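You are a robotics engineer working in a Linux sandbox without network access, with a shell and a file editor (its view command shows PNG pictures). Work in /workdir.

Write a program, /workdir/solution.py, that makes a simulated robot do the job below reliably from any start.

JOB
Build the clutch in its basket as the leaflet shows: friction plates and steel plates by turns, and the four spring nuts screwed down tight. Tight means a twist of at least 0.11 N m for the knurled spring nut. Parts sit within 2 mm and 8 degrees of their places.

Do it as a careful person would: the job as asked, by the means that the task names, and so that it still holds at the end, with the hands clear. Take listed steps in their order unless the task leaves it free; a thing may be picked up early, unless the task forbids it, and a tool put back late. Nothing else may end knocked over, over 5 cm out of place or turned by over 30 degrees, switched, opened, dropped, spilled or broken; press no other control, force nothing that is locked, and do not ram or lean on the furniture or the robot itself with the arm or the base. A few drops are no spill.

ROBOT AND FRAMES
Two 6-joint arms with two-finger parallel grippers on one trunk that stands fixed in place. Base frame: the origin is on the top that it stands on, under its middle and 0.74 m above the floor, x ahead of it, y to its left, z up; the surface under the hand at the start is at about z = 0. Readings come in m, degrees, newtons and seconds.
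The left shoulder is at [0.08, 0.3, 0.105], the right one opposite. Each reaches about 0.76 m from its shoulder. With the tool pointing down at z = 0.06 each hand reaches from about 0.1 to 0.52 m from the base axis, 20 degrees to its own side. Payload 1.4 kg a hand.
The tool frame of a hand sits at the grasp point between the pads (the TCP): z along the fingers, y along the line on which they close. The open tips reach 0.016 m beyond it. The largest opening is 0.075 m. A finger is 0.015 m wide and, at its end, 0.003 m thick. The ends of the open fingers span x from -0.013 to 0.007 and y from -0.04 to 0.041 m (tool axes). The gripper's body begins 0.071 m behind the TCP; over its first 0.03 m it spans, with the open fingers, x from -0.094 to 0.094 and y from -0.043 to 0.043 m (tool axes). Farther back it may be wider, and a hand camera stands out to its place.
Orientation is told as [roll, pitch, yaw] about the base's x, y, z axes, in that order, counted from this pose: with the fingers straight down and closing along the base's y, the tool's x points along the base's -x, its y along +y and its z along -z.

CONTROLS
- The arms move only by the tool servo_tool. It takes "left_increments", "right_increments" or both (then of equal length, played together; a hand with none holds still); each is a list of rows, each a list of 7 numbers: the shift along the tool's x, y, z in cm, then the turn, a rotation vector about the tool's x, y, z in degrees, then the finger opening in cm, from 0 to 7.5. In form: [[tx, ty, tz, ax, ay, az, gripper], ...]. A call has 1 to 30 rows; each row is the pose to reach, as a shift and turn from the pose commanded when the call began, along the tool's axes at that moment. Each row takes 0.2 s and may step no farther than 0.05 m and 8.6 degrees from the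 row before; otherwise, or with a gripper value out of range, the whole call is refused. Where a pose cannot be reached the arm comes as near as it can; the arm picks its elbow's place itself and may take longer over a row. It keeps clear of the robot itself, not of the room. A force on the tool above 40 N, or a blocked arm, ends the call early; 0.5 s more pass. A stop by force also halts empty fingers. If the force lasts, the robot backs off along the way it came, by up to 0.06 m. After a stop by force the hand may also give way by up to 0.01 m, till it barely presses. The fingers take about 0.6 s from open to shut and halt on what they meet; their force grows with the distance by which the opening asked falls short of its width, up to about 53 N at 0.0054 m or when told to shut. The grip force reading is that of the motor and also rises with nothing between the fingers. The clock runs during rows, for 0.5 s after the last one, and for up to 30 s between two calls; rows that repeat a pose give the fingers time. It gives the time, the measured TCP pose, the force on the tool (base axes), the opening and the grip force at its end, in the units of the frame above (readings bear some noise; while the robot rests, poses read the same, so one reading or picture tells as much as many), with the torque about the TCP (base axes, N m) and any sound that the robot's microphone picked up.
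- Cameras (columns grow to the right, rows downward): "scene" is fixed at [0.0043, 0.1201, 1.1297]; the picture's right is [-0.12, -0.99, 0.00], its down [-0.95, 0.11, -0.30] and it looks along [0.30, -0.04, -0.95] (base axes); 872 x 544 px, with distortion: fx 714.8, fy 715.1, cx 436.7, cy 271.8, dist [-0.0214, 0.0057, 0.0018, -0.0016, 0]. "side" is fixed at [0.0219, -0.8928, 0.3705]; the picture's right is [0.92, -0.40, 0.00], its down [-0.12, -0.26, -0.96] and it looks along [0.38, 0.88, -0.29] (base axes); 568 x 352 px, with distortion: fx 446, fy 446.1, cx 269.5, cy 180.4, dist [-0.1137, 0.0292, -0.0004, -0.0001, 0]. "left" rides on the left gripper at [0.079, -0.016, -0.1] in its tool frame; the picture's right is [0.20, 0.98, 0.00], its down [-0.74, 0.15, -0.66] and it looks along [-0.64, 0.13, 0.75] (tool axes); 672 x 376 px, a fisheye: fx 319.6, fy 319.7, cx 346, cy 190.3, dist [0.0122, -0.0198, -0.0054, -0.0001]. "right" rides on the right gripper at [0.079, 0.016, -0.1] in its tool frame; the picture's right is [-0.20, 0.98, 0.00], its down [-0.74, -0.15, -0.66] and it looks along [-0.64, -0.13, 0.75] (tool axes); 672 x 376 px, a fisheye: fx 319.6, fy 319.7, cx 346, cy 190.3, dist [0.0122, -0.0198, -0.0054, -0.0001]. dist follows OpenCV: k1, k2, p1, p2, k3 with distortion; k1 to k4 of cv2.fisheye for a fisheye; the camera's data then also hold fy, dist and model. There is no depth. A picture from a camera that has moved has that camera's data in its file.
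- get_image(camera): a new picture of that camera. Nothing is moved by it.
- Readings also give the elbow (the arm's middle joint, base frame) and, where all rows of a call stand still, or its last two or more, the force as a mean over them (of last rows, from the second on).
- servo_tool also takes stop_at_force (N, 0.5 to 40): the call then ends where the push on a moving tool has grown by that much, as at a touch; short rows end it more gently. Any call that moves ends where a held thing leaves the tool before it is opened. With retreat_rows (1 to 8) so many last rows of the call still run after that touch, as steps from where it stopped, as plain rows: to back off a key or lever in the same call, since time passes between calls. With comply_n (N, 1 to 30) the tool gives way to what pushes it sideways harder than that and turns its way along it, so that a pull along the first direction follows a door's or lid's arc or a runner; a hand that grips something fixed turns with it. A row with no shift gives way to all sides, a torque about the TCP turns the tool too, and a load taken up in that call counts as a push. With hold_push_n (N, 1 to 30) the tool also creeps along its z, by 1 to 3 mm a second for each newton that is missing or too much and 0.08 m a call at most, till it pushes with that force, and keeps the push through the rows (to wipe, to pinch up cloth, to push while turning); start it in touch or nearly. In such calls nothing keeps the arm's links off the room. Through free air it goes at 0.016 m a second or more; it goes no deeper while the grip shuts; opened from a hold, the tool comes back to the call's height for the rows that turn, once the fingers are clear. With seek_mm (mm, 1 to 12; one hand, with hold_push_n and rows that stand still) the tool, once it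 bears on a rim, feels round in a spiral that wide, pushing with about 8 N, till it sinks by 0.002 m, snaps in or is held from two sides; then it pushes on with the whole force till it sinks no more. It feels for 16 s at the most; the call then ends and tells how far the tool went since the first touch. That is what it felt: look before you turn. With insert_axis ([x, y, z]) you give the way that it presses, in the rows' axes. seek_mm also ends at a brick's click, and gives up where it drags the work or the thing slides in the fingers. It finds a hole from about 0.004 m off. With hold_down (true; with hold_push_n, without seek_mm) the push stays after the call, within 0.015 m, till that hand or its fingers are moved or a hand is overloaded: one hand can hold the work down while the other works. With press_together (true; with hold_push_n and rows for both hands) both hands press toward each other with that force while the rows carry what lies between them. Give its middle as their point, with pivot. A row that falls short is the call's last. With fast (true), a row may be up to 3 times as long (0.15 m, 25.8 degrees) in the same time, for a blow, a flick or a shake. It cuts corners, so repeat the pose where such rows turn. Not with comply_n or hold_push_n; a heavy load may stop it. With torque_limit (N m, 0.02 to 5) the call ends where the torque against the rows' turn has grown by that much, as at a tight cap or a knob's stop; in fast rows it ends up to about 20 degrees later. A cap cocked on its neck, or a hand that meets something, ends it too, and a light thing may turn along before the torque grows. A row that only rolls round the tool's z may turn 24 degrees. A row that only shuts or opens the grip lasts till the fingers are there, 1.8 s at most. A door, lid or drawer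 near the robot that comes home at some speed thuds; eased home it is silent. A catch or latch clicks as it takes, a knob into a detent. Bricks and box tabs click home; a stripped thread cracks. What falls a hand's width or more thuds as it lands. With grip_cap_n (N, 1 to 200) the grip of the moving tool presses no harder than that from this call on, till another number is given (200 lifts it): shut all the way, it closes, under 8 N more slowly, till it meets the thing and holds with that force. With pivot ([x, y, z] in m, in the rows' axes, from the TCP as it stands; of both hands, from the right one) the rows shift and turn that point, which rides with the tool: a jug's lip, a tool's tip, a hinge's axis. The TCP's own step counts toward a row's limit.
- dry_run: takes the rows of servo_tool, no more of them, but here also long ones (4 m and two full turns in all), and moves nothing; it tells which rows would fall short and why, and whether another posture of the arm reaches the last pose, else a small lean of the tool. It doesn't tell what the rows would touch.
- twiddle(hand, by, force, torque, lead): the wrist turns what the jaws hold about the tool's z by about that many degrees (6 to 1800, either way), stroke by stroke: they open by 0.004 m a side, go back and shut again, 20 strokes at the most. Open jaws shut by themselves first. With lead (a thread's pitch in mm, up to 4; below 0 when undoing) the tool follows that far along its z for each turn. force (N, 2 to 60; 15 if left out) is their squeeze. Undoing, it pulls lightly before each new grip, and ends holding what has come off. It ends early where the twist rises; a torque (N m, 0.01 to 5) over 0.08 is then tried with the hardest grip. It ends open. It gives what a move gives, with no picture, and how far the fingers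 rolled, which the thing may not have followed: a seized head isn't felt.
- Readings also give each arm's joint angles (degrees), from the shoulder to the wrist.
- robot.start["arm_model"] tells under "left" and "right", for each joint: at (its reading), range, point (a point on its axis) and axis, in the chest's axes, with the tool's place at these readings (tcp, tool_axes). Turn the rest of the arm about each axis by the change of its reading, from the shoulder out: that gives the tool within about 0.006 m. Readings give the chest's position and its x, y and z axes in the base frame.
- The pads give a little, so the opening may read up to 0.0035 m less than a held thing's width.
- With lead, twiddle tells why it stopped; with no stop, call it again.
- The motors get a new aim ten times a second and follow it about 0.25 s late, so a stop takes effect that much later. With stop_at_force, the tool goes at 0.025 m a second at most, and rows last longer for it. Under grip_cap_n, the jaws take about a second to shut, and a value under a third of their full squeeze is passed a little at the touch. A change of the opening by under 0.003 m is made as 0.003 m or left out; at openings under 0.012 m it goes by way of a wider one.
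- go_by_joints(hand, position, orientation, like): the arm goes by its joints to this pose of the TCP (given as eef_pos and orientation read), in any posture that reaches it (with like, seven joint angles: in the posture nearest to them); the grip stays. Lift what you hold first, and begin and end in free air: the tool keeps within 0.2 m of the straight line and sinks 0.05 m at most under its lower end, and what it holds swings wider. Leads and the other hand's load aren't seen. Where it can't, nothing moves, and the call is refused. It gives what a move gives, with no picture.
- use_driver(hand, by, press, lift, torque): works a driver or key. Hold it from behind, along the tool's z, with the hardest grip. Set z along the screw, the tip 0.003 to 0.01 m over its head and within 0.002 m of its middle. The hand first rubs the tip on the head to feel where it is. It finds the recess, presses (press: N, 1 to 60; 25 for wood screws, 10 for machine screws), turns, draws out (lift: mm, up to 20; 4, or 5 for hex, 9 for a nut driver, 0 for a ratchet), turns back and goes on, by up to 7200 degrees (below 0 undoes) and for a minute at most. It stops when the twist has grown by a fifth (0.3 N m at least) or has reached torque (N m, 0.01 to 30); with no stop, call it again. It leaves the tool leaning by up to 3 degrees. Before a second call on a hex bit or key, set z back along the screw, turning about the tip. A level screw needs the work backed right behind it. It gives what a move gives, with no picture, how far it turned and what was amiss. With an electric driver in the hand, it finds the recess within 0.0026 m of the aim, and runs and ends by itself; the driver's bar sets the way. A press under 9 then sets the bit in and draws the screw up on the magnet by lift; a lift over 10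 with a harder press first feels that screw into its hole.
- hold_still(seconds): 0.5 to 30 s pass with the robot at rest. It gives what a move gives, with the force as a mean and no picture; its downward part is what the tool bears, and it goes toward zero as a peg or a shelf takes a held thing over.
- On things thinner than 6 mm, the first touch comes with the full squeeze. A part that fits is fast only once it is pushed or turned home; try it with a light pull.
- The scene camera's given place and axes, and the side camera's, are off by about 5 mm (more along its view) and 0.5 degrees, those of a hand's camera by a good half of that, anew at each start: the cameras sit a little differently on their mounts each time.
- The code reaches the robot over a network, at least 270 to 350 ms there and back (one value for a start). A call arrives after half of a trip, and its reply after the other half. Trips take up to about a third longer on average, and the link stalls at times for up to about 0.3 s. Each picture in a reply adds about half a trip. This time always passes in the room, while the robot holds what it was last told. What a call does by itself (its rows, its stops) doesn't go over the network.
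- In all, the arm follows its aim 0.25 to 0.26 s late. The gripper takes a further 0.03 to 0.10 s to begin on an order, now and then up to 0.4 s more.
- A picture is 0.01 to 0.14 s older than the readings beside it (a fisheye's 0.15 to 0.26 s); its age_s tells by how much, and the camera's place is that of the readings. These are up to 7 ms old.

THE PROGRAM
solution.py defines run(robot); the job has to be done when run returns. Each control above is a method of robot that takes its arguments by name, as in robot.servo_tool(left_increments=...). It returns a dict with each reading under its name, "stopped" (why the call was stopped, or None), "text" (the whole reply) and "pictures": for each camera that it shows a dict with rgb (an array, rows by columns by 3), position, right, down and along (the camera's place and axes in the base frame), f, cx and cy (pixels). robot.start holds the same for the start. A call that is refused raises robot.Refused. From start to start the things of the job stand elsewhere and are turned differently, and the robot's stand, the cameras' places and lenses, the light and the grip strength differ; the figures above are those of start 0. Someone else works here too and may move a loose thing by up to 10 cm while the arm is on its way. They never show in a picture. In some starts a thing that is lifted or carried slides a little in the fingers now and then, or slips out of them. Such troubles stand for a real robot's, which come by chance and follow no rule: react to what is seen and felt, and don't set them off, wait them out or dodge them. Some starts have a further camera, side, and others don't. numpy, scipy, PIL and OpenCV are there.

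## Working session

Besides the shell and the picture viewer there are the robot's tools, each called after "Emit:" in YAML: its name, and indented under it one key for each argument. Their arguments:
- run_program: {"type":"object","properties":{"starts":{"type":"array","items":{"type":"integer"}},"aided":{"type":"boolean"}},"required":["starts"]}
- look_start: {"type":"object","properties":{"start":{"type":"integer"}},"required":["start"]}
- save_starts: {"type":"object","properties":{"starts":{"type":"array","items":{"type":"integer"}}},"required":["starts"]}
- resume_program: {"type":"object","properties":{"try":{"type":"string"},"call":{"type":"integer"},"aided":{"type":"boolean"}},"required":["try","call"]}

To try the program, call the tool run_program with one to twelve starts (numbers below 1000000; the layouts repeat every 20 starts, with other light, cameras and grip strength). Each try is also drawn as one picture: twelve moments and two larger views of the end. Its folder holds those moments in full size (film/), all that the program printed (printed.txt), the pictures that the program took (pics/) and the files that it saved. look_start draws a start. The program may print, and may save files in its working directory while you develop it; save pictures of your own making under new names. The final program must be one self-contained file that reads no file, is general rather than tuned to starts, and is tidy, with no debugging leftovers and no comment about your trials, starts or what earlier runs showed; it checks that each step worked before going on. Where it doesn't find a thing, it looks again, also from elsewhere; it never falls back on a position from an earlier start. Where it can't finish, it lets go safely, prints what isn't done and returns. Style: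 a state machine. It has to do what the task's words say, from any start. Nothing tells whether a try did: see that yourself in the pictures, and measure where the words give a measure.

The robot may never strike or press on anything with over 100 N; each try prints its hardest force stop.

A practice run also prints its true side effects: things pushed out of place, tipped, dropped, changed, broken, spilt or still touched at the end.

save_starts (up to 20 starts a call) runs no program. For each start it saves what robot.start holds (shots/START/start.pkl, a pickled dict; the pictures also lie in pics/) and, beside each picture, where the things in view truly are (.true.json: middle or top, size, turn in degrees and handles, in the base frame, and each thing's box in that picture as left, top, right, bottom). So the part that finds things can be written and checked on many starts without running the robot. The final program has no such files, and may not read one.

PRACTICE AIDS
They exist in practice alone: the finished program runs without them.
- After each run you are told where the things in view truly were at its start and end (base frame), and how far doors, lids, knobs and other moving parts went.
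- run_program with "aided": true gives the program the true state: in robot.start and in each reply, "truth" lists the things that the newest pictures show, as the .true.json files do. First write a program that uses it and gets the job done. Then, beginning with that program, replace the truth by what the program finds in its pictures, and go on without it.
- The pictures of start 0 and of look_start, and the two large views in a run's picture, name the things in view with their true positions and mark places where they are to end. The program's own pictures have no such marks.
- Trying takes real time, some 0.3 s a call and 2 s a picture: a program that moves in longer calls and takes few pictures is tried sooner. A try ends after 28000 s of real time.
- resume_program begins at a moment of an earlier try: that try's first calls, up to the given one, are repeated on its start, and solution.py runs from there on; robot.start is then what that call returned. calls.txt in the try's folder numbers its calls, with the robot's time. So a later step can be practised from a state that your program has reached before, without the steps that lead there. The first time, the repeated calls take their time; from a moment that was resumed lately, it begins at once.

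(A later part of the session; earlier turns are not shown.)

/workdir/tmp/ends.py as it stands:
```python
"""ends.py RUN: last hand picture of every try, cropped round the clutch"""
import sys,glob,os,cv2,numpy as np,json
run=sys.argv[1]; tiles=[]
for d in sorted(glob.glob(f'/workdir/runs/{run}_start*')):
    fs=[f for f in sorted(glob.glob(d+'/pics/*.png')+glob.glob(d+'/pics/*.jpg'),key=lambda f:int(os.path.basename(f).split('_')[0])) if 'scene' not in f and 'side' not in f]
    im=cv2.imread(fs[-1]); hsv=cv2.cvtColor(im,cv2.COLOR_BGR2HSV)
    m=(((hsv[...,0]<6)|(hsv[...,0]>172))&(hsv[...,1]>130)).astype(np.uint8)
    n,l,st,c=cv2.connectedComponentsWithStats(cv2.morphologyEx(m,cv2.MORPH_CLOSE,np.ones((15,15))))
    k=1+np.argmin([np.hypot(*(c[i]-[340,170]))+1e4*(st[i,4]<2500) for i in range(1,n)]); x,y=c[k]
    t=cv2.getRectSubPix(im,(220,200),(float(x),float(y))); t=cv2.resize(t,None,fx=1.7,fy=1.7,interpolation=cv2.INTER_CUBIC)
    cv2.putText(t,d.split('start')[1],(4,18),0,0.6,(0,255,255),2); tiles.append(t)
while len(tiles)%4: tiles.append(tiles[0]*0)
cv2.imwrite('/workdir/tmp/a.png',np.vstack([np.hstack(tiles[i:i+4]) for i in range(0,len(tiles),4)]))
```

Emit:
run_program:
  starts: [312,313,314,315,316,317,318,319,320,321,322,323]

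```text
start 312: the program ran to its end; ended at 3929 s after 1711 calls; force stops 0; side effects: none; picture: runs/049_start312/film.png
truly, at the start (base frame, m): clutch basket middle [0.31, 0.01, 0.035], turned -90.0 degrees; hub spacer middle [0.476, 0.166, 0.011], turned 29.0 degrees; clutch hub middle [0.464, 0.039, 0.032], turned -88.0 degrees; friction plate middle [0.259, 0.42, 0.019], turned -85.0 degrees; steel plate middle [0.282, -0.267, 0.018], turned -86.0 degrees; friction plate middle [0.273, 0.276, 0.019], turned -85.0 degrees; steel plate middle [0.293, -0.411, 0.018], turned -86.0 degrees; friction plate middle [0.402, 0.433, 0.019], turned -85.0 degrees; steel plate middle [0.426, -0.256, 0.018], turned -86.0 degrees; friction plate middle [0.416, 0.29, 0.019], turned -85.0 degrees; red pressure plate middle [0.447, -0.452, 0.025], turned 75.0 degrees; lifter bearing middle [0.17, -0.04, 0.006], turned 19.0 degrees; lifter pin middle [0.499, -0.209, 0.013], turned 42.0 degrees; clutch spring middle [0.154, 0.061, 0.011], turned -162.0 degrees; clutch spring middle [0.285, 0.179, 0.02], turned -85.0 degrees; clutch spring middle [0.352, 0.136, 0.008], turned -174.0 degrees
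truly, at the end (base frame, m): clutch basket middle [0.31, 0.01, 0.035], turned -90.0 degrees; hub spacer middle [0.31, 0.01, 0.036], turned -7.0 degrees; clutch hub middle [0.31, 0.01, 0.072], turned 86.0 degrees; friction plate middle [0.31, 0.01, 0.046], turned -89.0 degrees; steel plate middle [0.31, 0.01, 0.053], turned 178.0 degrees; friction plate middle [0.31, 0.01, 0.051], turned 91.0 degrees; steel plate middle [0.31, 0.01, 0.048], turned -2.0 degrees; friction plate middle [0.31, 0.01, 0.061], turned -89.0 degrees; steel plate middle [0.31, 0.01, 0.059], turned -2.0 degrees; friction plate middle [0.31, 0.01, 0.056], turned -89.0 degrees; red pressure plate middle [0.31, 0.011, 0.075], turned 177.0 degrees; lifter bearing middle [0.31, 0.01, 0.087], turned 89.0 degrees; lifter pin middle [0.309, 0.011, 0.093], turned -55.0 degrees; clutch spring middle [0.291, 0.032, 0.082], turned -61.0 degrees; clutch spring middle [0.289, -0.009, 0.082], turned 62.0 degrees; clutch spring middle [0.329, -0.011, 0.082], turned -93.0 degrees
The clutch is built and its four nuts are tight.

start 313: the program ran to its end; ended at 3979 s after 1816 calls; force stops 1, the hardest at 40 N; side effects: none; picture: runs/049_start313/film.png
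truly, at the start (base frame, m): clutch basket middle [0.324, 0.012, 0.035], turned -91.0 degrees; hub spacer middle [0.476, 0.125, 0.012], turned -148.0 degrees; clutch hub middle [0.47, 0.01, 0.032], turned -90.0 degrees; friction plate middle [0.295, 0.404, 0.019], turned -93.0 degrees; steel plate middle [0.249, -0.218, 0.018], turned -88.0 degrees; friction plate middle [0.287, 0.26, 0.019], turned -93.0 degrees; steel plate middle [0.253, -0.362, 0.018], turned -88.0 degrees; friction plate middle [0.439, 0.396, 0.019], turned -93.0 degrees; steel plate middle [0.393, -0.214, 0.018], turned -88.0 degrees; friction plate middle [0.431, 0.253, 0.019], turned -93.0 degrees; red pressure plate middle [0.397, -0.358, 0.029], turned -88.0 degrees; lifter bearing middle [0.172, -0.124, 0.012], turned 113.0 degrees; lifter pin middle [0.496, -0.075, 0.013], turned 129.0 degrees; clutch spring middle [0.172, 0.134, 0.011], turned -158.0 degrees; clutch spring middle [0.21, 0.05, 0.011], turned -81.0 degrees; clutch spring middle [0.331, 0.16, 0.02], turned -93.0 degrees
truly, at the end (base frame, m): clutch basket middle [0.324, 0.012, 0.035], turned -91.0 degrees; hub spacer middle [0.323, 0.012, 0.036], turned 157.0 degrees; clutch hub middle [0.324, 0.012, 0.072], turned -93.0 degrees; friction plate middle [0.324, 0.012, 0.051], turned -90.0 degrees; steel plate middle [0.324, 0.012, 0.053], turned 179.0 degrees; friction plate middle [0.324, 0.012, 0.046], turned -90.0 degrees; steel plate middle [0.324, 0.012, 0.059], turned 179.0 degrees; friction plate middle [0.324, 0.012, 0.061], turned -90.0 degrees; steel plate middle [0.324, 0.012, 0.048], turned 178.0 degrees; friction plate middle [0.324, 0.012, 0.056], turned -90.0 degrees; red pressure plate middle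 [0.323, 0.012, 0.075], turned -2.0 degrees; lifter bearing middle [0.323, 0.012, 0.087], turned -40.0 degrees; lifter pin middle [0.324, 0.012, 0.093], turned 22.0 degrees; clutch spring middle [0.343, -0.009, 0.082], turned 178.0 degrees; clutch spring middle [0.305, 0.033, 0.082], turned -163.0 degrees; clutch spring middle [0.303, -0.007, 0.082], turned -104.0 degrees
pick: the fingers missed the spacer
The clutch is built and its four nuts are tight.

start 314: the program ran to its end; ended at 3824 s after 1698 calls; force stops 0; side effects: none; picture: runs/049_start314/film.png
truly, at the start (base frame, m): clutch basket middle [0.265, 0.013, 0.035], turned -91.0 degrees; hub spacer middle [0.405, 0.102, 0.004], turned -121.0 degrees; clutch hub middle [0.42, 0.01, 0.032], turned -90.0 degrees; friction plate middle [0.253, 0.396, 0.019], turned -91.0 degrees; steel plate middle [0.229, -0.255, 0.018], turned -87.0 degrees; friction plate middle [0.25, 0.252, 0.019], turned -91.0 degrees; steel plate middle [0.238, -0.399, 0.018], turned -87.0 degrees; friction plate middle [0.397, 0.392, 0.019], turned -91.0 degrees; steel plate middle [0.373, -0.247, 0.018], turned -87.0 degrees; friction plate middle [0.394, 0.248, 0.019], turned -91.0 degrees; red pressure plate middle [0.418, -0.365, 0.027], turned -52.0 degrees; lifter bearing middle [0.433, -0.115, 0.012], turned 175.0 degrees; lifter pin middle [0.39, -0.081, 0.013], turned 159.0 degrees; clutch spring middle [0.105, 0.101, 0.011], turned -25.0 degrees; clutch spring middle [0.264, 0.129, 0.02], turned -68.0 degrees; clutch spring middle [0.296, 0.152, 0.02], turned -91.0 degrees
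truly, at the end (base frame, m): clutch basket middle [0.265, 0.013, 0.035], turned -91.0 degrees; hub spacer middle [0.264, 0.013, 0.036], turned 178.0 degrees; clutch hub middle [0.265, 0.013, 0.072], turned 85.0 degrees; friction plate middle [0.265, 0.013, 0.046], turned 88.0 degrees; steel plate middle [0.265, 0.013, 0.059], turned 177.0 degrees; steel plate middle [0.265, 0.013, 0.053], turned 177.0 degrees; friction plate middle [0.265, 0.013, 0.061], turned -92.0 degrees; steel plate middle [0.265, 0.013, 0.048], turned 177.0 degrees; friction plate middle [0.265, 0.013, 0.051], turned -92.0 degrees; red pressure plate middle [0.265, 0.013, 0.075], turned -94.0 degrees; lifter bearing middle [0.265, 0.013, 0.087], turned -161.0 degrees; lifter pin middle [0.265, 0.012, 0.093], turned -14.0 degrees; clutch spring middle [0.287, 0.032, 0.082], turned -136.0 degrees; clutch spring middle [0.246, 0.035, 0.082], turned -93.0 degrees; clutch spring middle [0.243, -0.005, 0.082], turned -117.0 degrees; clutch spring middle [0.284, -0.009, 0.082], turned 84.0 degrees
align: the left arm stopped short: stopped in row 8 (left hand): the held thing left the tool; the commanded pose is now the measured one
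pick: the left arm stopped short: stopped in row 6 (left hand): the held thing left the tool; the commanded pose is now the measured one
The clutch is built and its four nuts are tight.

start 315: the program ran to its end; ended at 3698 s after 1607 calls; force stops 0; side effects: none; picture: runs/049_start315/film.png
truly, at the start (base frame, m): clutch basket middle [0.286, 0.057, 0.035], turned -91.0 degrees; hub spacer middle [0.642, 0.358, 0.004], turned -69.0 degrees; clutch hub middle [0.464, 0.096, 0.032], turned -95.0 degrees; friction plate middle [0.283, 0.44, 0.019], turned -90.0 degrees; steel plate middle [0.283, -0.177, 0.018], turned -90.0 degrees; friction plate middle [0.283, 0.296, 0.019], turned -90.0 degrees; steel plate middle [0.283, -0.321, 0.018], turned -90.0 degrees; friction plate middle [0.427, 0.44, 0.019], turned -90.0 degrees; steel plate middle [0.427, -0.177, 0.018], turned -90.0 degrees; friction plate middle [0.427, 0.296, 0.019], turned -90.0 degrees; red pressure plate middle [0.429, -0.274, 0.03], turned 0.0 degrees; lifter bearing middle [0.545, -0.29, 0.006], turned -133.0 degrees; lifter pin middle [0.442, -0.024, 0.013], turned 81.0 degrees; clutch spring middle [0.074, 0.163, 0.011], turned 112.0 degrees; clutch spring middle [0.286, 0.198, 0.02], turned -90.0 degrees; clutch spring middle [0.332, 0.198, 0.02], turned -90.0 degrees
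truly, at the end (base frame, m): clutch basket middle [0.286, 0.057, 0.035], turned -91.0 degrees; hub spacer middle [0.286, 0.057, 0.036], turned -137.0 degrees; clutch hub middle [0.286, 0.057, 0.072], turned -93.0 degrees; friction plate middle [0.286, 0.057, 0.046], turned -92.0 degrees; steel plate middle [0.286, 0.057, 0.048], turned 178.0 degrees; friction plate middle [0.286, 0.057, 0.051], turned 88.0 degrees; steel plate middle [0.286, 0.057, 0.053], turned -2.0 degrees; friction plate middle [0.286, 0.057, 0.061], turned -92.0 degrees; steel plate middle [0.286, 0.057, 0.059], turned 178.0 degrees; friction plate middle [0.286, 0.057, 0.056], turned -92.0 degrees; red pressure plate middle [0.286, 0.057, 0.075], turned -92.0 degrees; lifter bearing middle [0.286, 0.057, 0.087], turned -36.0 degrees; lifter pin middle [0.286, 0.057, 0.093], turned -158.0 degrees; clutch spring middle [0.307, 0.076, 0.082], turned 38.0 degrees; clutch spring middle [0.267, 0.078, 0.082], turned -165.0 degrees; clutch spring middle [0.265, 0.037, 0.082], turned 58.0 degrees
inspect: no bearing at [ 542. -281.   14.]
The clutch is built and its four nuts are tight.

start 316: the program ran to its end; ended at 3758 s after 1643 calls; force stops 0; side effects: none; picture: runs/049_start316/film.png
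truly, at the start (base frame, m): clutch basket middle [0.265, 0.075, 0.035], turned -93.0 degrees; hub spacer middle [0.133, 0.243, 0.004], turned -18.0 degrees; clutch hub middle [0.463, 0.088, 0.032], turned -90.0 degrees; friction plate middle [0.283, 0.44, 0.019], turned -90.0 degrees; steel plate middle [0.262, -0.211, 0.018], turned -86.0 degrees; friction plate middle [0.283, 0.296, 0.019], turned -90.0 degrees; steel plate middle [0.271, -0.355, 0.018], turned -86.0 degrees; friction plate middle [0.427, 0.44, 0.019], turned -90.0 degrees; steel plate middle [0.406, -0.202, 0.018], turned -86.0 degrees; friction plate middle [0.427, 0.296, 0.019], turned -90.0 degrees; red pressure plate middle [0.388, -0.367, 0.028], turned -143.0 degrees; lifter bearing middle [0.612, -0.221, 0.006], turned -106.0 degrees; lifter pin middle [0.46, -0.09, 0.022], turned -33.0 degrees; clutch spring middle [0.057, 0.1, 0.011], turned -20.0 degrees; clutch spring middle [0.158, 0.177, 0.011], turned 81.0 degrees; clutch spring middle [0.341, 0.188, 0.02], turned 17.0 degrees
truly, at the end (base frame, m): clutch basket middle [0.265, 0.075, 0.035], turned -93.0 degrees; clutch hub middle [0.265, 0.074, 0.072], turned -94.0 degrees; friction plate middle [0.265, 0.074, 0.051], turned -93.0 degrees; steel plate middle [0.265, 0.074, 0.048], turned 177.0 degrees; friction plate middle [0.265, 0.075, 0.046], turned -93.0 degrees; steel plate middle [0.265, 0.074, 0.053], turned -3.0 degrees; friction plate middle [0.265, 0.074, 0.061], turned -93.0 degrees; steel plate middle [0.265, 0.074, 0.059], turned 177.0 degrees; friction plate middle [0.265, 0.074, 0.056], turned -93.0 degrees; red pressure plate middle [0.265, 0.074, 0.075], turned -4.0 degrees; lifter bearing middle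 [0.265, 0.074, 0.087], turned -30.0 degrees; lifter pin middle [0.265, 0.074, 0.093], turned -54.0 degrees; clutch spring middle [0.283, 0.052, 0.082], turned -69.0 degrees; clutch spring middle [0.286, 0.093, 0.082], turned 97.0 degrees; clutch spring middle [0.246, 0.096, 0.082], turned 40.0 degrees; clutch spring middle [0.243, 0.055, 0.082], turned -154.0 degrees
The clutch is built and its four nuts are tight.

start 317: the program ran to its end; ended at 3830 s after 1675 calls; force stops 0; side effects: none; picture: runs/049_start317/film.png
truly, at the start (base frame, m): clutch basket middle [0.31, 0.06, 0.035], turned -90.0 degrees; hub spacer middle [0.616, 0.347, 0.004], turned -36.0 degrees; clutch hub middle [0.464, 0.073, 0.032], turned -88.0 degrees; friction plate middle [0.278, 0.476, 0.019], turned -95.0 degrees; steel plate middle [0.283, -0.177, 0.018], turned -90.0 degrees; friction plate middle [0.267, 0.332, 0.019], turned -95.0 degrees; steel plate middle [0.283, -0.321, 0.018], turned -90.0 degrees; friction plate middle [0.422, 0.464, 0.019], turned -95.0 degrees; steel plate middle [0.427, -0.177, 0.018], turned -90.0 degrees; friction plate middle [0.41, 0.321, 0.019], turned -95.0 degrees; red pressure plate middle [0.402, -0.327, 0.029], turned 95.0 degrees; lifter bearing middle [0.476, -0.025, 0.006], turned -118.0 degrees; lifter pin middle [0.24, -0.08, 0.022], turned 171.0 degrees; clutch spring middle [0.06, 0.093, 0.011], turned -147.0 degrees; clutch spring middle [0.247, 0.19, 0.008], turned 175.0 degrees; clutch spring middle [0.308, 0.231, 0.02], turned -95.0 degrees
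truly, at the end (base frame, m): clutch basket middle [0.31, 0.06, 0.035], turned -90.0 degrees; hub spacer middle [0.31, 0.06, 0.036], turned -105.0 degrees; clutch hub middle [0.31, 0.06, 0.072], turned -94.0 degrees; friction plate middle [0.31, 0.06, 0.046], turned -91.0 degrees; steel plate middle [0.31, 0.06, 0.048], turned 178.0 degrees; friction plate middle [0.31, 0.06, 0.056], turned 89.0 degrees; steel plate middle [0.31, 0.06, 0.053], turned -2.0 degrees; friction plate middle [0.31, 0.06, 0.061], turned -91.0 degrees; steel plate middle [0.31, 0.06, 0.059], turned 178.0 degrees; friction plate middle [0.31, 0.06, 0.051], turned -91.0 degrees; red pressure plate middle [0.31, 0.06, 0.075], turned -92.0 degrees; lifter bearing middle [0.31, 0.06, 0.087], turned -108.0 degrees; lifter pin middle [0.31, 0.059, 0.093], turned 100.0 degrees; clutch spring middle [0.329, 0.039, 0.082], turned 149.0 degrees; clutch spring middle [0.331, 0.079, 0.082], turned -152.0 degrees; clutch spring middle [0.291, 0.081, 0.082], turned -178.0 degrees
The clutch is built and its four nuts are tight.

start 318: the program ran to its end; ended at 3776 s after 1654 calls; force stops 0; side effects: none; picture: runs/049_start318/film.png
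truly, at the start (base frame, m): clutch basket middle [0.309, 0.053, 0.035], turned -88.0 degrees; hub spacer middle [0.585, 0.362, 0.004], turned 75.0 degrees; clutch hub middle [0.47, 0.06, 0.032], turned -90.0 degrees; friction plate middle [0.246, 0.471, 0.019], turned -82.0 degrees; steel plate middle [0.305, -0.175, 0.018], turned -90.0 degrees; friction plate middle [0.265, 0.328, 0.019], turned -82.0 degrees; steel plate middle [0.304, -0.319, 0.018], turned -90.0 degrees; friction plate middle [0.388, 0.491, 0.019], turned -82.0 degrees; steel plate middle [0.449, -0.177, 0.018], turned -90.0 degrees; friction plate middle [0.408, 0.348, 0.019], turned -82.0 degrees; red pressure plate middle [0.502, -0.349, 0.023], turned -12.0 degrees; lifter bearing middle [0.127, -0.122, 0.006], turned -112.0 degrees; lifter pin middle [0.226, -0.08, 0.013], turned -25.0 degrees; clutch spring middle [0.159, 0.151, 0.011], turned -175.0 degrees; clutch spring middle [0.183, 0.049, 0.011], turned -159.0 degrees; clutch spring middle [0.327, 0.238, 0.02], turned -82.0 degrees
truly, at the end (base frame, m): clutch basket middle [0.309, 0.053, 0.035], turned -88.0 degrees; clutch hub middle [0.309, 0.053, 0.072], turned 90.0 degrees; friction plate middle [0.309, 0.053, 0.046], turned 152.0 degrees; steel plate middle [0.309, 0.053, 0.048], turned -178.0 degrees; friction plate middle [0.309, 0.053, 0.056], turned 92.0 degrees; steel plate middle [0.309, 0.053, 0.053], turned -178.0 degrees; friction plate middle [0.309, 0.053, 0.061], turned -88.0 degrees; steel plate middle [0.309, 0.053, 0.059], turned -178.0 degrees; friction plate middle [0.309, 0.053, 0.051], turned -88.0 degrees; red pressure plate middle [0.309, 0.053, 0.075], turned 92.0 degrees; lifter bearing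 middle [0.309, 0.053, 0.087], turned -133.0 degrees; lifter pin middle [0.309, 0.052, 0.093], turned -57.0 degrees; clutch spring middle [0.329, 0.073, 0.082], turned -135.0 degrees; clutch spring middle [0.289, 0.073, 0.082], turned -58.0 degrees; clutch spring middle [0.289, 0.032, 0.082], turned -125.0 degrees; clutch spring middle [0.329, 0.033, 0.082], turned 97.0 degrees
The clutch is built and its four nuts are tight.

start 319: the program ran to its end; ended at 3806 s after 1676 calls; force stops 0; side effects: none; picture: runs/049_start319/film.png
truly, at the start (base frame, m): clutch basket middle [0.26, 0.06, 0.035], turned -90.0 degrees; hub spacer middle [0.561, 0.362, 0.004], turned 147.0 degrees; clutch hub middle [0.42, 0.06, 0.032], turned -90.0 degrees; friction plate middle [0.233, 0.44, 0.019], turned -90.0 degrees; steel plate middle [0.24, -0.189, 0.018], turned -88.0 degrees; friction plate middle [0.233, 0.296, 0.019], turned -90.0 degrees; steel plate middle [0.245, -0.333, 0.018], turned -88.0 degrees; friction plate middle [0.377, 0.44, 0.019], turned -90.0 degrees; steel plate middle [0.383, -0.184, 0.018], turned -88.0 degrees; friction plate middle [0.377, 0.296, 0.019], turned -90.0 degrees; red pressure plate middle [0.432, -0.284, 0.025], turned -38.0 degrees; lifter bearing middle [0.195, -0.075, 0.015], turned -11.0 degrees; lifter pin middle [0.335, -0.317, 0.022], turned -74.0 degrees; clutch spring middle [0.096, 0.116, 0.011], turned 128.0 degrees; clutch spring middle [0.223, 0.206, 0.02], turned 13.0 degrees; clutch spring middle [0.282, 0.198, 0.02], turned -90.0 degrees
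truly, at the end (base frame, m): clutch basket middle [0.26, 0.06, 0.035], turned -90.0 degrees; hub spacer middle [0.26, 0.06, 0.036], turned -86.0 degrees; clutch hub middle [0.26, 0.06, 0.072], turned 88.0 degrees; friction plate middle [0.26, 0.06, 0.051], turned 90.0 degrees; steel plate middle [0.26, 0.06, 0.053], turned 180.0 degrees; friction plate middle [0.26, 0.06, 0.061], turned 91.0 degrees; steel plate middle [0.26, 0.06, 0.059], turned 180.0 degrees; friction plate middle [0.26, 0.06, 0.056], turned -89.0 degrees; steel plate middle [0.26, 0.06, 0.048], turned 180.0 degrees; friction plate middle [0.26, 0.06, 0.046], turned -90.0 degrees; red pressure plate middle [0.26, 0.06, 0.075], turned 89.0 degrees; lifter bearing middle [0.26, 0.06, 0.087], turned -58.0 degrees; lifter pin middle [0.259, 0.059, 0.093], turned -6.0 degrees; clutch spring middle [0.28, 0.039, 0.082], turned 120.0 degrees; clutch spring middle [0.281, 0.08, 0.082], turned 179.0 degrees; clutch spring middle [0.24, 0.08, 0.082], turned 149.0 degrees
pick: the right arm stopped short: stopped in row 9 (right hand): the held thing left the tool; the commanded pose is now the measured one
lower: the bearing does not go in
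The clutch is built and its four nuts are tight.

start 320: the program ran to its end; ended at 3556 s after 1579 calls; force stops 0; side effects: none; picture: runs/049_start320/film.png
truly, at the start (base frame, m): clutch basket middle [0.31, 0.06, 0.035], turned -90.0 degrees; hub spacer middle [0.568, 0.337, 0.004], turned 127.0 degrees; clutch hub middle [0.466, 0.07, 0.032], turned -87.0 degrees; friction plate middle [0.286, 0.476, 0.019], turned -92.0 degrees; steel plate middle [0.296, -0.182, 0.018], turned -89.0 degrees; friction plate middle [0.28, 0.332, 0.019], turned -92.0 degrees; steel plate middle [0.298, -0.326, 0.018], turned -89.0 degrees; friction plate middle [0.43, 0.471, 0.019], turned -92.0 degrees; steel plate middle [0.44, -0.18, 0.018], turned -89.0 degrees; friction plate middle [0.424, 0.327, 0.019], turned -92.0 degrees; red pressure plate middle [0.441, -0.401, 0.021], turned -87.0 degrees; lifter bearing middle [0.497, -0.023, 0.006], turned -103.0 degrees; lifter pin middle [0.322, -0.05, 0.013], turned -128.0 degrees; clutch spring middle [0.224, 0.222, 0.02], turned -34.0 degrees; clutch spring middle [0.203, 0.059, 0.011], turned 91.0 degrees; clutch spring middle [0.315, 0.21, 0.02], turned -26.0 degrees
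truly, at the end (base frame, m): clutch basket middle [0.31, 0.06, 0.035], turned -90.0 degrees; hub spacer middle [0.31, 0.06, 0.036], turned 61.0 degrees; clutch hub middle [0.31, 0.06, 0.072], turned -92.0 degrees; friction plate middle [0.31, 0.06, 0.051], turned -90.0 degrees; steel plate middle [0.31, 0.06, 0.048], turned 180.0 degrees; friction plate middle [0.31, 0.06, 0.046], turned -90.0 degrees; steel plate middle [0.31, 0.06, 0.053], turned 0.0 degrees; friction plate middle [0.31, 0.06, 0.061], turned -90.0 degrees; steel plate middle [0.31, 0.06, 0.059], turned 0.0 degrees; friction plate middle [0.31, 0.06, 0.056], turned -90.0 degrees; red pressure plate middle [0.31, 0.059, 0.075], turned 89.0 degrees; lifter bearing middle [0.31, 0.059, 0.087], turned -79.0 degrees; lifter pin middle [0.31, 0.059, 0.093], turned 54.0 degrees; clutch spring middle [0.331, 0.08, 0.082], turned 179.0 degrees; clutch spring middle [0.29, 0.04, 0.082], turned 55.0 degrees; clutch spring middle [0.29, 0.08, 0.082], turned 58.0 degrees
The clutch is built and its four nuts are tight.

start 321: the program ran to its end; ended at 5175 s after 2149 calls; force stops 0; side effects: none; picture: runs/049_start321/film.png
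truly, at the start (base frame, m): clutch basket middle [0.305, -0.037, 0.035], turned -91.0 degrees; hub spacer middle [0.101, 0.032, 0.004], turned 13.0 degrees; clutch hub middle [0.466, 0.004, 0.032], turned -92.0 degrees; friction plate middle [0.289, 0.35, 0.019], turned -92.0 degrees; steel plate middle [0.263, -0.316, 0.018], turned -92.0 degrees; friction plate middle [0.284, 0.206, 0.019], turned -92.0 degrees; steel plate middle [0.259, -0.459, 0.018], turned -92.0 degrees; friction plate middle [0.433, 0.344, 0.019], turned -92.0 degrees; steel plate middle [0.407, -0.32, 0.018], turned -92.0 degrees; friction plate middle [0.428, 0.2, 0.019], turned -92.0 degrees; red pressure plate middle [0.424, -0.442, 0.027], turned -101.0 degrees; lifter bearing middle [0.407, -0.222, 0.015], turned -92.0 degrees; lifter pin middle [0.207, -0.217, 0.022], turned -13.0 degrees; clutch spring middle [0.185, 0.04, 0.011], turned -53.0 degrees; clutch spring middle [0.283, 0.108, 0.02], turned -92.0 degrees; clutch spring middle [0.321, 0.064, 0.011], turned -12.0 degrees
truly, at the end (base frame, m): clutch basket middle [0.305, -0.037, 0.035], turned -91.0 degrees; hub spacer middle [0.305, -0.037, 0.036], turned 50.0 degrees; clutch hub middle [0.305, -0.038, 0.072], turned -93.0 degrees; friction plate middle [0.305, -0.038, 0.051], turned -90.0 degrees; steel plate middle [0.305, -0.038, 0.053], turned 179.0 degrees; friction plate middle [0.305, -0.038, 0.046], turned 30.0 degrees; steel plate middle [0.305, -0.038, 0.048], turned -1.0 degrees; friction plate middle [0.305, -0.038, 0.056], turned -90.0 degrees; steel plate middle [0.305, -0.037, 0.059], turned 179.0 degrees; friction plate middle [0.305, -0.038, 0.061], turned -90.0 degrees; red pressure plate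 middle [0.305, -0.037, 0.075], turned -91.0 degrees; lifter bearing middle [0.305, -0.038, 0.087], turned -96.0 degrees; lifter pin middle [0.305, -0.037, 0.093], turned 150.0 degrees; clutch spring middle [0.286, -0.016, 0.082], turned -106.0 degrees; clutch spring middle [0.284, -0.057, 0.082], turned -62.0 degrees; clutch spring middle [0.325, -0.058, 0.082], turned -32.0 degrees
align: the spring could not be lined up
align: the spring could not be lined up
align: the spring could not be lined up
recover: the left arm stopped short: out of reach or blocked
recover: the left arm stopped short: out of reach or blocked
recover: the left arm stopped short: out of reach or blocked
screw: the nut is not on its stud
screw: the nut is not on its stud
screw: the nut is not on its stud
screw: the nut is not on its stud
The clutch is built and its four nuts are tight.

start 322: the program ran to its end; ended at 3679 s after 1635 calls; force stops 0; side effects: none; picture: runs/049_start322/film.png
truly, at the start (base frame, m): clutch basket middle [0.265, 0.072, 0.035], turned -3.0 degrees; hub spacer middle [0.596, 0.368, 0.004], turned 179.0 degrees; clutch hub middle [0.47, 0.06, 0.032], turned -90.0 degrees; friction plate middle [0.279, 0.438, 0.019], turned -90.0 degrees; steel plate middle [0.282, -0.196, 0.018], turned -96.0 degrees; friction plate middle [0.278, 0.294, 0.019], turned -90.0 degrees; steel plate middle [0.268, -0.339, 0.018], turned -96.0 degrees; friction plate middle [0.423, 0.437, 0.019], turned -90.0 degrees; steel plate middle [0.425, -0.21, 0.018], turned -96.0 degrees; friction plate middle [0.422, 0.293, 0.019], turned -90.0 degrees; red pressure plate middle [0.475, -0.386, 0.022], turned 102.0 degrees; lifter bearing middle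 [0.487, -0.031, 0.006], turned -159.0 degrees; lifter pin middle [0.473, 0.141, 0.013], turned -136.0 degrees; clutch spring middle [0.151, 0.147, 0.011], turned 110.0 degrees; clutch spring middle [0.281, 0.196, 0.02], turned -90.0 degrees; clutch spring middle [0.327, 0.195, 0.02], turned -90.0 degrees
truly, at the end (base frame, m): clutch basket middle [0.265, 0.072, 0.035], turned -3.0 degrees; hub spacer middle [0.264, 0.072, 0.036], turned 79.0 degrees; clutch hub middle [0.265, 0.072, 0.072], turned -95.0 degrees; friction plate middle [0.265, 0.072, 0.046], turned 178.0 degrees; steel plate middle [0.265, 0.072, 0.048], turned -94.0 degrees; friction plate middle [0.265, 0.072, 0.051], turned 178.0 degrees; steel plate middle [0.265, 0.072, 0.053], turned 86.0 degrees; friction plate middle [0.265, 0.072, 0.061], turned 178.0 degrees; steel plate middle [0.265, 0.072, 0.059], turned -94.0 degrees; friction plate middle [0.265, 0.072, 0.056], turned 178.0 degrees; red pressure plate middle [0.265, 0.071, 0.075], turned -95.0 degrees; lifter bearing middle [0.266, 0.069, 0.094], turned -32.0 degrees; lifter pin middle [0.269, 0.075, 0.094], turned -29.0 degrees; clutch spring middle [0.247, 0.094, 0.082], turned -126.0 degrees; clutch spring middle [0.243, 0.053, 0.082], turned 23.0 degrees; clutch spring middle [0.284, 0.05, 0.082], turned 161.0 degrees
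pick: the right arm stopped short: stopped in row 9 (right hand): the held thing left the tool; the commanded pose is now the measured one
The clutch is built and its four nuts are tight.

start 323: the program ran to its end; ended at 4242 s after 1954 calls; force stops 0; side effects: none; picture: runs/049_start323/film.png
truly, at the start (base frame, m): clutch basket middle [0.324, -0.036, 0.035], turned -90.0 degrees; hub spacer middle [0.643, 0.227, 0.004], turned -5.0 degrees; clutch hub middle [0.469, -0.047, 0.032], turned -90.0 degrees; friction plate middle [0.284, 0.342, 0.019], turned -95.0 degrees; steel plate middle [0.285, -0.268, 0.018], turned -94.0 degrees; friction plate middle [0.271, 0.199, 0.019], turned -95.0 degrees; steel plate middle [0.274, -0.412, 0.018], turned -94.0 degrees; friction plate middle [0.427, 0.33, 0.019], turned -95.0 degrees; steel plate middle [0.429, -0.279, 0.018], turned -94.0 degrees; friction plate middle [0.415, 0.186, 0.019], turned -95.0 degrees; red pressure plate middle [0.417, -0.395, 0.029], turned 165.0 degrees; lifter bearing middle [0.127, -0.2, 0.006], turned 16.0 degrees; lifter pin middle [0.199, -0.112, 0.013], turned 38.0 degrees; clutch spring middle [0.128, 0.171, 0.011], turned 22.0 degrees; clutch spring middle [0.276, 0.087, 0.02], turned 83.0 degrees; clutch spring middle [0.324, 0.081, 0.02], turned 72.0 degrees
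truly, at the end (base frame, m): clutch basket middle [0.324, -0.036, 0.035], turned -90.0 degrees; hub spacer middle [0.324, -0.036, 0.036], turned 97.0 degrees; clutch hub middle [0.324, -0.036, 0.072], turned -94.0 degrees; friction plate middle [0.324, -0.035, 0.051], turned 89.0 degrees; steel plate middle [0.324, -0.036, 0.053], turned 177.0 degrees; friction plate middle [0.324, -0.036, 0.046], turned 89.0 degrees; steel plate middle [0.324, -0.036, 0.048], turned 177.0 degrees; friction plate middle [0.324, -0.036, 0.056], turned -91.0 degrees; steel plate middle [0.324, -0.036, 0.059], turned 177.0 degrees; friction plate middle [0.324, -0.036, 0.061], turned -91.0 degrees; red pressure plate middle [0.324, -0.036, 0.075], turned 87.0 degrees; lifter bearing middle [0.325, -0.035, 0.087], turned 39.0 degrees; lifter pin middle [0.325, -0.035, 0.093], turned -133.0 degrees; clutch spring middle [0.345, -0.017, 0.082], turned 57.0 degrees; clutch spring middle [0.305, -0.014, 0.082], turned 86.0 degrees; clutch spring middle [0.303, -0.055, 0.082], turned 141.0 degrees
lower: the pressure plate does not go in
lower: the pressure plate does not go in
align: the pressure plate could not be lined up
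align: the pressure plate could not be lined up
The clutch is built and its four nuts are tight.
```

```bash
cd /workdir; rm -f tmp/a.png; python3 tmp/ends.py 049; ls runs/049_start322; cat tmp/seq.py; python3 tmp/seq.py 049_start322 | head -150
```

```text
calls.txt
film
film.png
pics
printed.txt
solution.py
import sys,glob,re
run=sys.argv[1]
L=sorted((int(f.split('/')[-1].split('_')[0]),f.split('_')[-1][:-4]) for f in glob.glob(f'/workdir/runs/{run}/pics/*.png'))
s=''
for n,c in L: s+=('\n' if c=='scene' else '')+f'{n}{c[0]} '
print(s)
0l 0r 
0s 0s 
12s 18l 23l 28l 32l 37l 43l 48l 53l 57l 69r 74r 78r 83r 88r 94r 98r 103r 107r 
112s 118l 125l 136l 145l 151l 153l 166l 
170s 175l 185l 200l 206l 212l 224l 
230s 234l 242l 252l 259l 262l 271l 
276s 280r 288r 298r 302r 310r 
314s 318l 326l 337l 339l 344l 347l 357l 
361s 365r 373r 
387s 391r 399r 410r 412r 419r 
423s 427l 435l 448l 452l 455l 463l 
467s 472r 480r 492r 494r 502r 506r 510r 519l 536l 540l 544l 548l 558l 
563s 567l 575l 586l 590l 594l 599l 607l 
611s 615r 623r 632r 638r 650r 
654s 659r 664r 672r 678r 683r 685r 691r 699r 
703s 708l 712l 720l 728l 733l 737l 740l 749l 
753s 757l 762l 771l 779l 784l 791l 802l 
806s 810l 814l 823l 829l 833l 837l 844l 855l 
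859s 864l 868l 876l 884l 888l 890l 900l 
904s 909l 914l 923l 929l 933l 935l 945l 
949s 954r 958r 970l 976l 980l 986l 993l 996l 1005l 1013l 1021l 1030l 1038l 1046l 1054l 1063l 1071l 1079l 1087l 1096l 1104l 1112l 1120l 1133l 
1139s 1144r 1148r 1160l 1166l 1171l 1173l 1175l 1184l 1193l 1201l 1209l 1217l 1225l 1233l 1242l 1250l 1258l 1266l 1274l 1283l 1291l 1299l 1310l 
1315s 1320r 1324r 1336l 1344l 1348l 1352l 1357l 1359l 1368l 1376l 1385l 1393l 1401l 1409l 1417l 1425l 1434l 1442l 1450l 1458l 1466l 1474l 1483l 1494l 
1499s 1504r 1508r 1520l 1526l 1531l 1537l 1539l 1548l 1556l 1564l 1573l 1581l 1589l 1599l 1609l 1619l 1627l 1636l 1646l 1656l 1666l 1674l 1684l 1698l 
```

View /workdir/tmp/a.png

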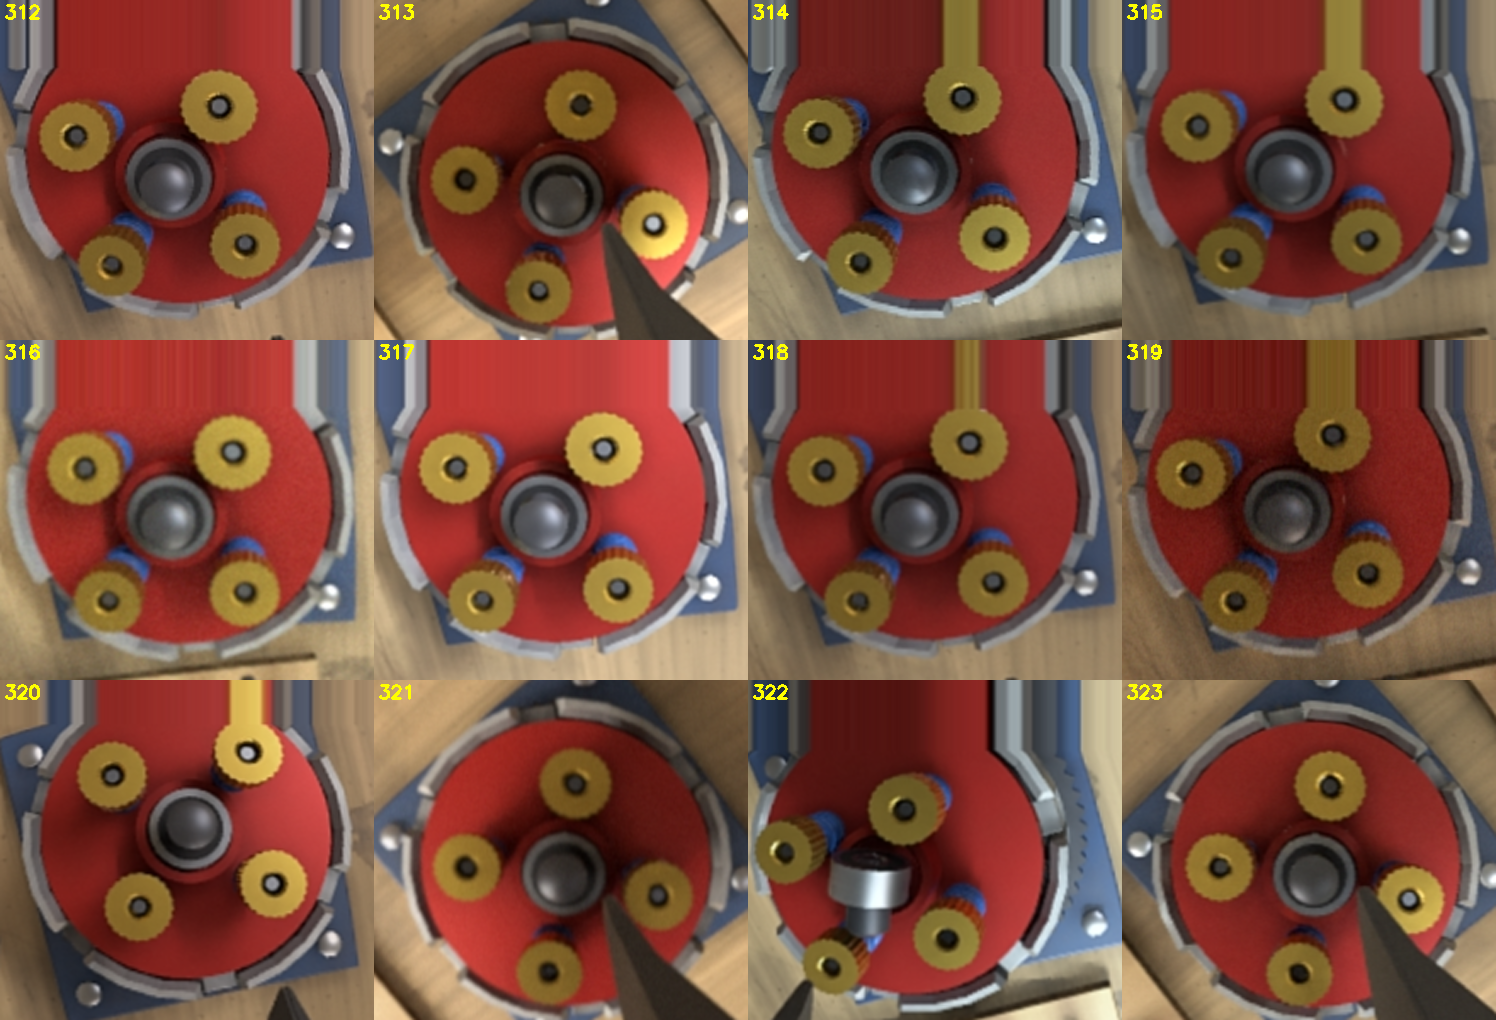

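```bash
cd /workdir; rm -f tmp/a.png; cat tmp/mc.py; python3 tmp/mp.py 049_start322 650,699,749,802,855,900,945,1133,1310,1494,1609,1698 4 0.6
```

```text
import sys,glob,cv2,numpy as np
run=sys.argv[1]; names=sys.argv[2].split(','); cols=int(sys.argv[3]); sc=float(sys.argv[4])
ims=[]
for n in names:
    f=glob.glob(f'/workdir/runs/{run}/pics/{int(n):03d}_*.png')[0]; im=cv2.imread(f)[40:260,230:470]; im=cv2.resize(im,None,fx=sc,fy=sc,interpolation=cv2.INTER_CUBIC)
    cv2.putText(im,f.split('/')[-1][:-4],(4,14),0,.5,(0,255,255),1); ims.append(im)
while len(ims)%cols: ims.append(ims[0]*0)
cv2.imwrite('/workdir/tmp/a.png',np.vstack([np.hstack(ims[i:i+cols]) for i in range(0,len(ims),cols)]))
```

View /workdir/tmp/a.png

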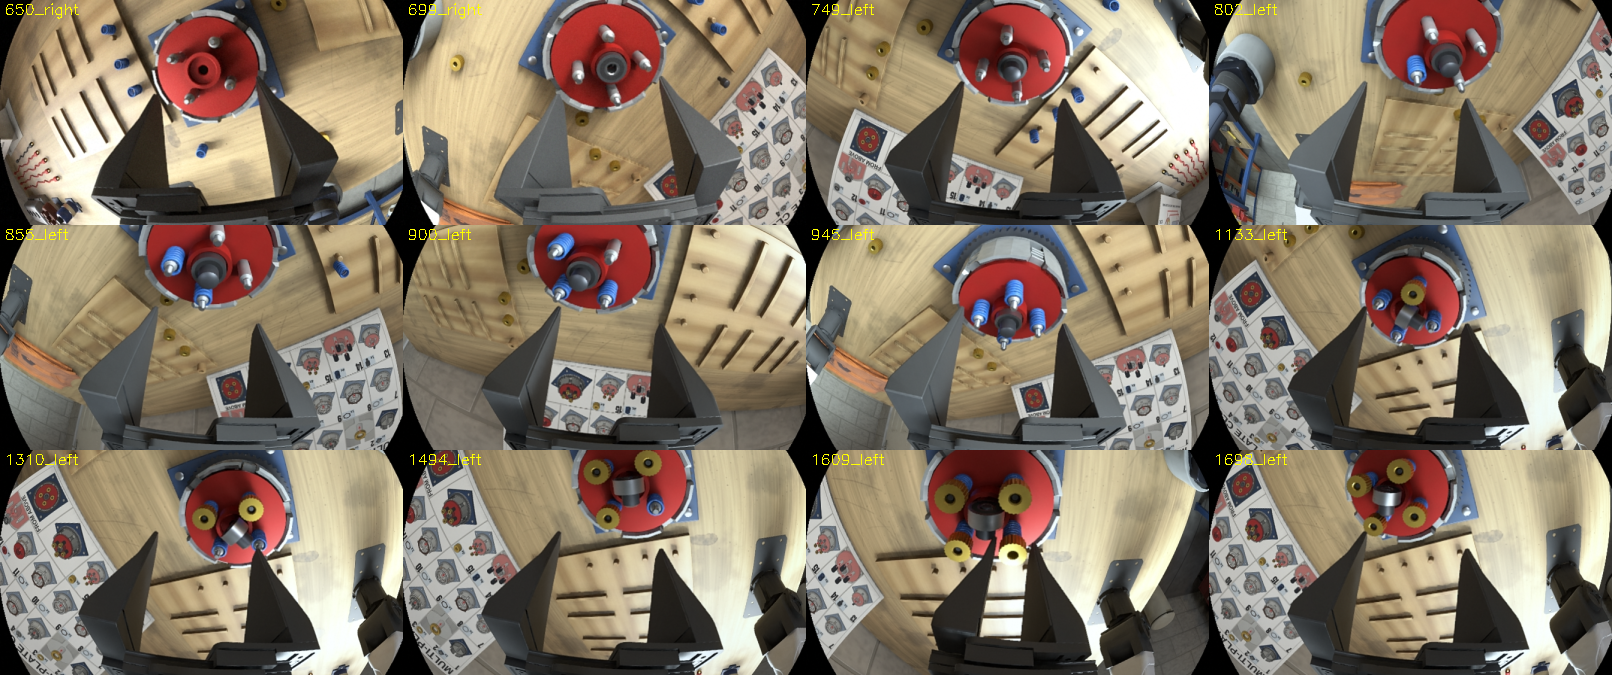

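```bash
cd /workdir; rm -f tmp/a.png; python3 tmp/mc.py 049_start322 699,749,945,976,980,986,993,996,1005,1013,1021,1030,1038,1046,1054,1063,1071,1079,1087,1096,1104,1112,1120,1133 6 1.1; sed -n 935,1010p runs/049_start322/calls.txt | cut -c1-150
```

```text
935 1772.9 s servo_tool
936 1775.2 s servo_tool
937 1776.8 s servo_tool
938 1779.1 s servo_tool
939 1779.4 s get_image
940 1782.8 s servo_tool
941 1783.1 s get_image
942 1791.9 s servo_tool
943 1793.6 s servo_tool
944 1795.8 s servo_tool
945 1798.5 s servo_tool
946 1798.9 s dry_run
947 1800.5 s servo_tool
948 1806.6 s servo_tool
949 1808.6 s servo_tool
950 1808.9 s get_image
951 1812.1 s servo_tool
952 1813.5 s servo_tool
953 1815.3 s servo_tool
954 1823.5 s servo_tool
955 1825.2 s servo_tool
956 1827.2 s servo_tool
957 1833.4 s servo_tool
958 1833.7 s get_image
959 1836.2 s servo_tool
960 1837.7 s servo_tool
961 1839.5 s servo_tool
962 1848.1 s servo_tool
963 1849.8 s servo_tool
964 1851.8 s servo_tool
965 1858.0 s servo_tool
966 1858.3 s get_image
967 1861.0 s servo_tool
968 1862.4 s servo_tool
969 1864.2 s servo_tool
970 1874.8 s servo_tool
971 1876.5 s servo_tool
972 1878.3 s servo_tool
973 1884.5 s servo_tool
974 1884.8 s get_image
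975 1887.6 s servo_tool
976 1889.1 s servo_tool
977 1890.9 s servo_tool
978 1900.4 s servo_tool
979 1902.0 s servo_tool
980 1904.0 s servo_tool
981 1910.3 s servo_tool
982 1910.6 s get_image
983 1913.2 s servo_tool
984 1914.7 s servo_tool
985 1916.5 s servo_tool
986 1927.0 s servo_tool
987 1928.7 s servo_tool
988 1930.7 s servo_tool
989 1936.9 s servo_tool
990 1937.2 s get_image
991 1940.1 s servo_tool
992 1941.3 s servo_tool
993 1943.1 s servo_tool
994 1951.0 s servo_tool
995 1952.5 s servo_tool
996 1954.6 s servo_tool
997 1960.8 s servo_tool
998 1961.1 s get_image
999 1963.9 s servo_tool
1000 1965.1 s servo_tool
1001 1966.9 s servo_tool
1002 1975.5 s servo_tool
1003 1977.1 s servo_tool
1004 1979.2 s servo_tool
1005 1985.4 s servo_tool
1006 1985.7 s get_image
1007 1988.6 s servo_tool
1008 1990.0 s servo_tool
1009 1991.8 s servo_tool
1010 1998.8 s servo_tool
```

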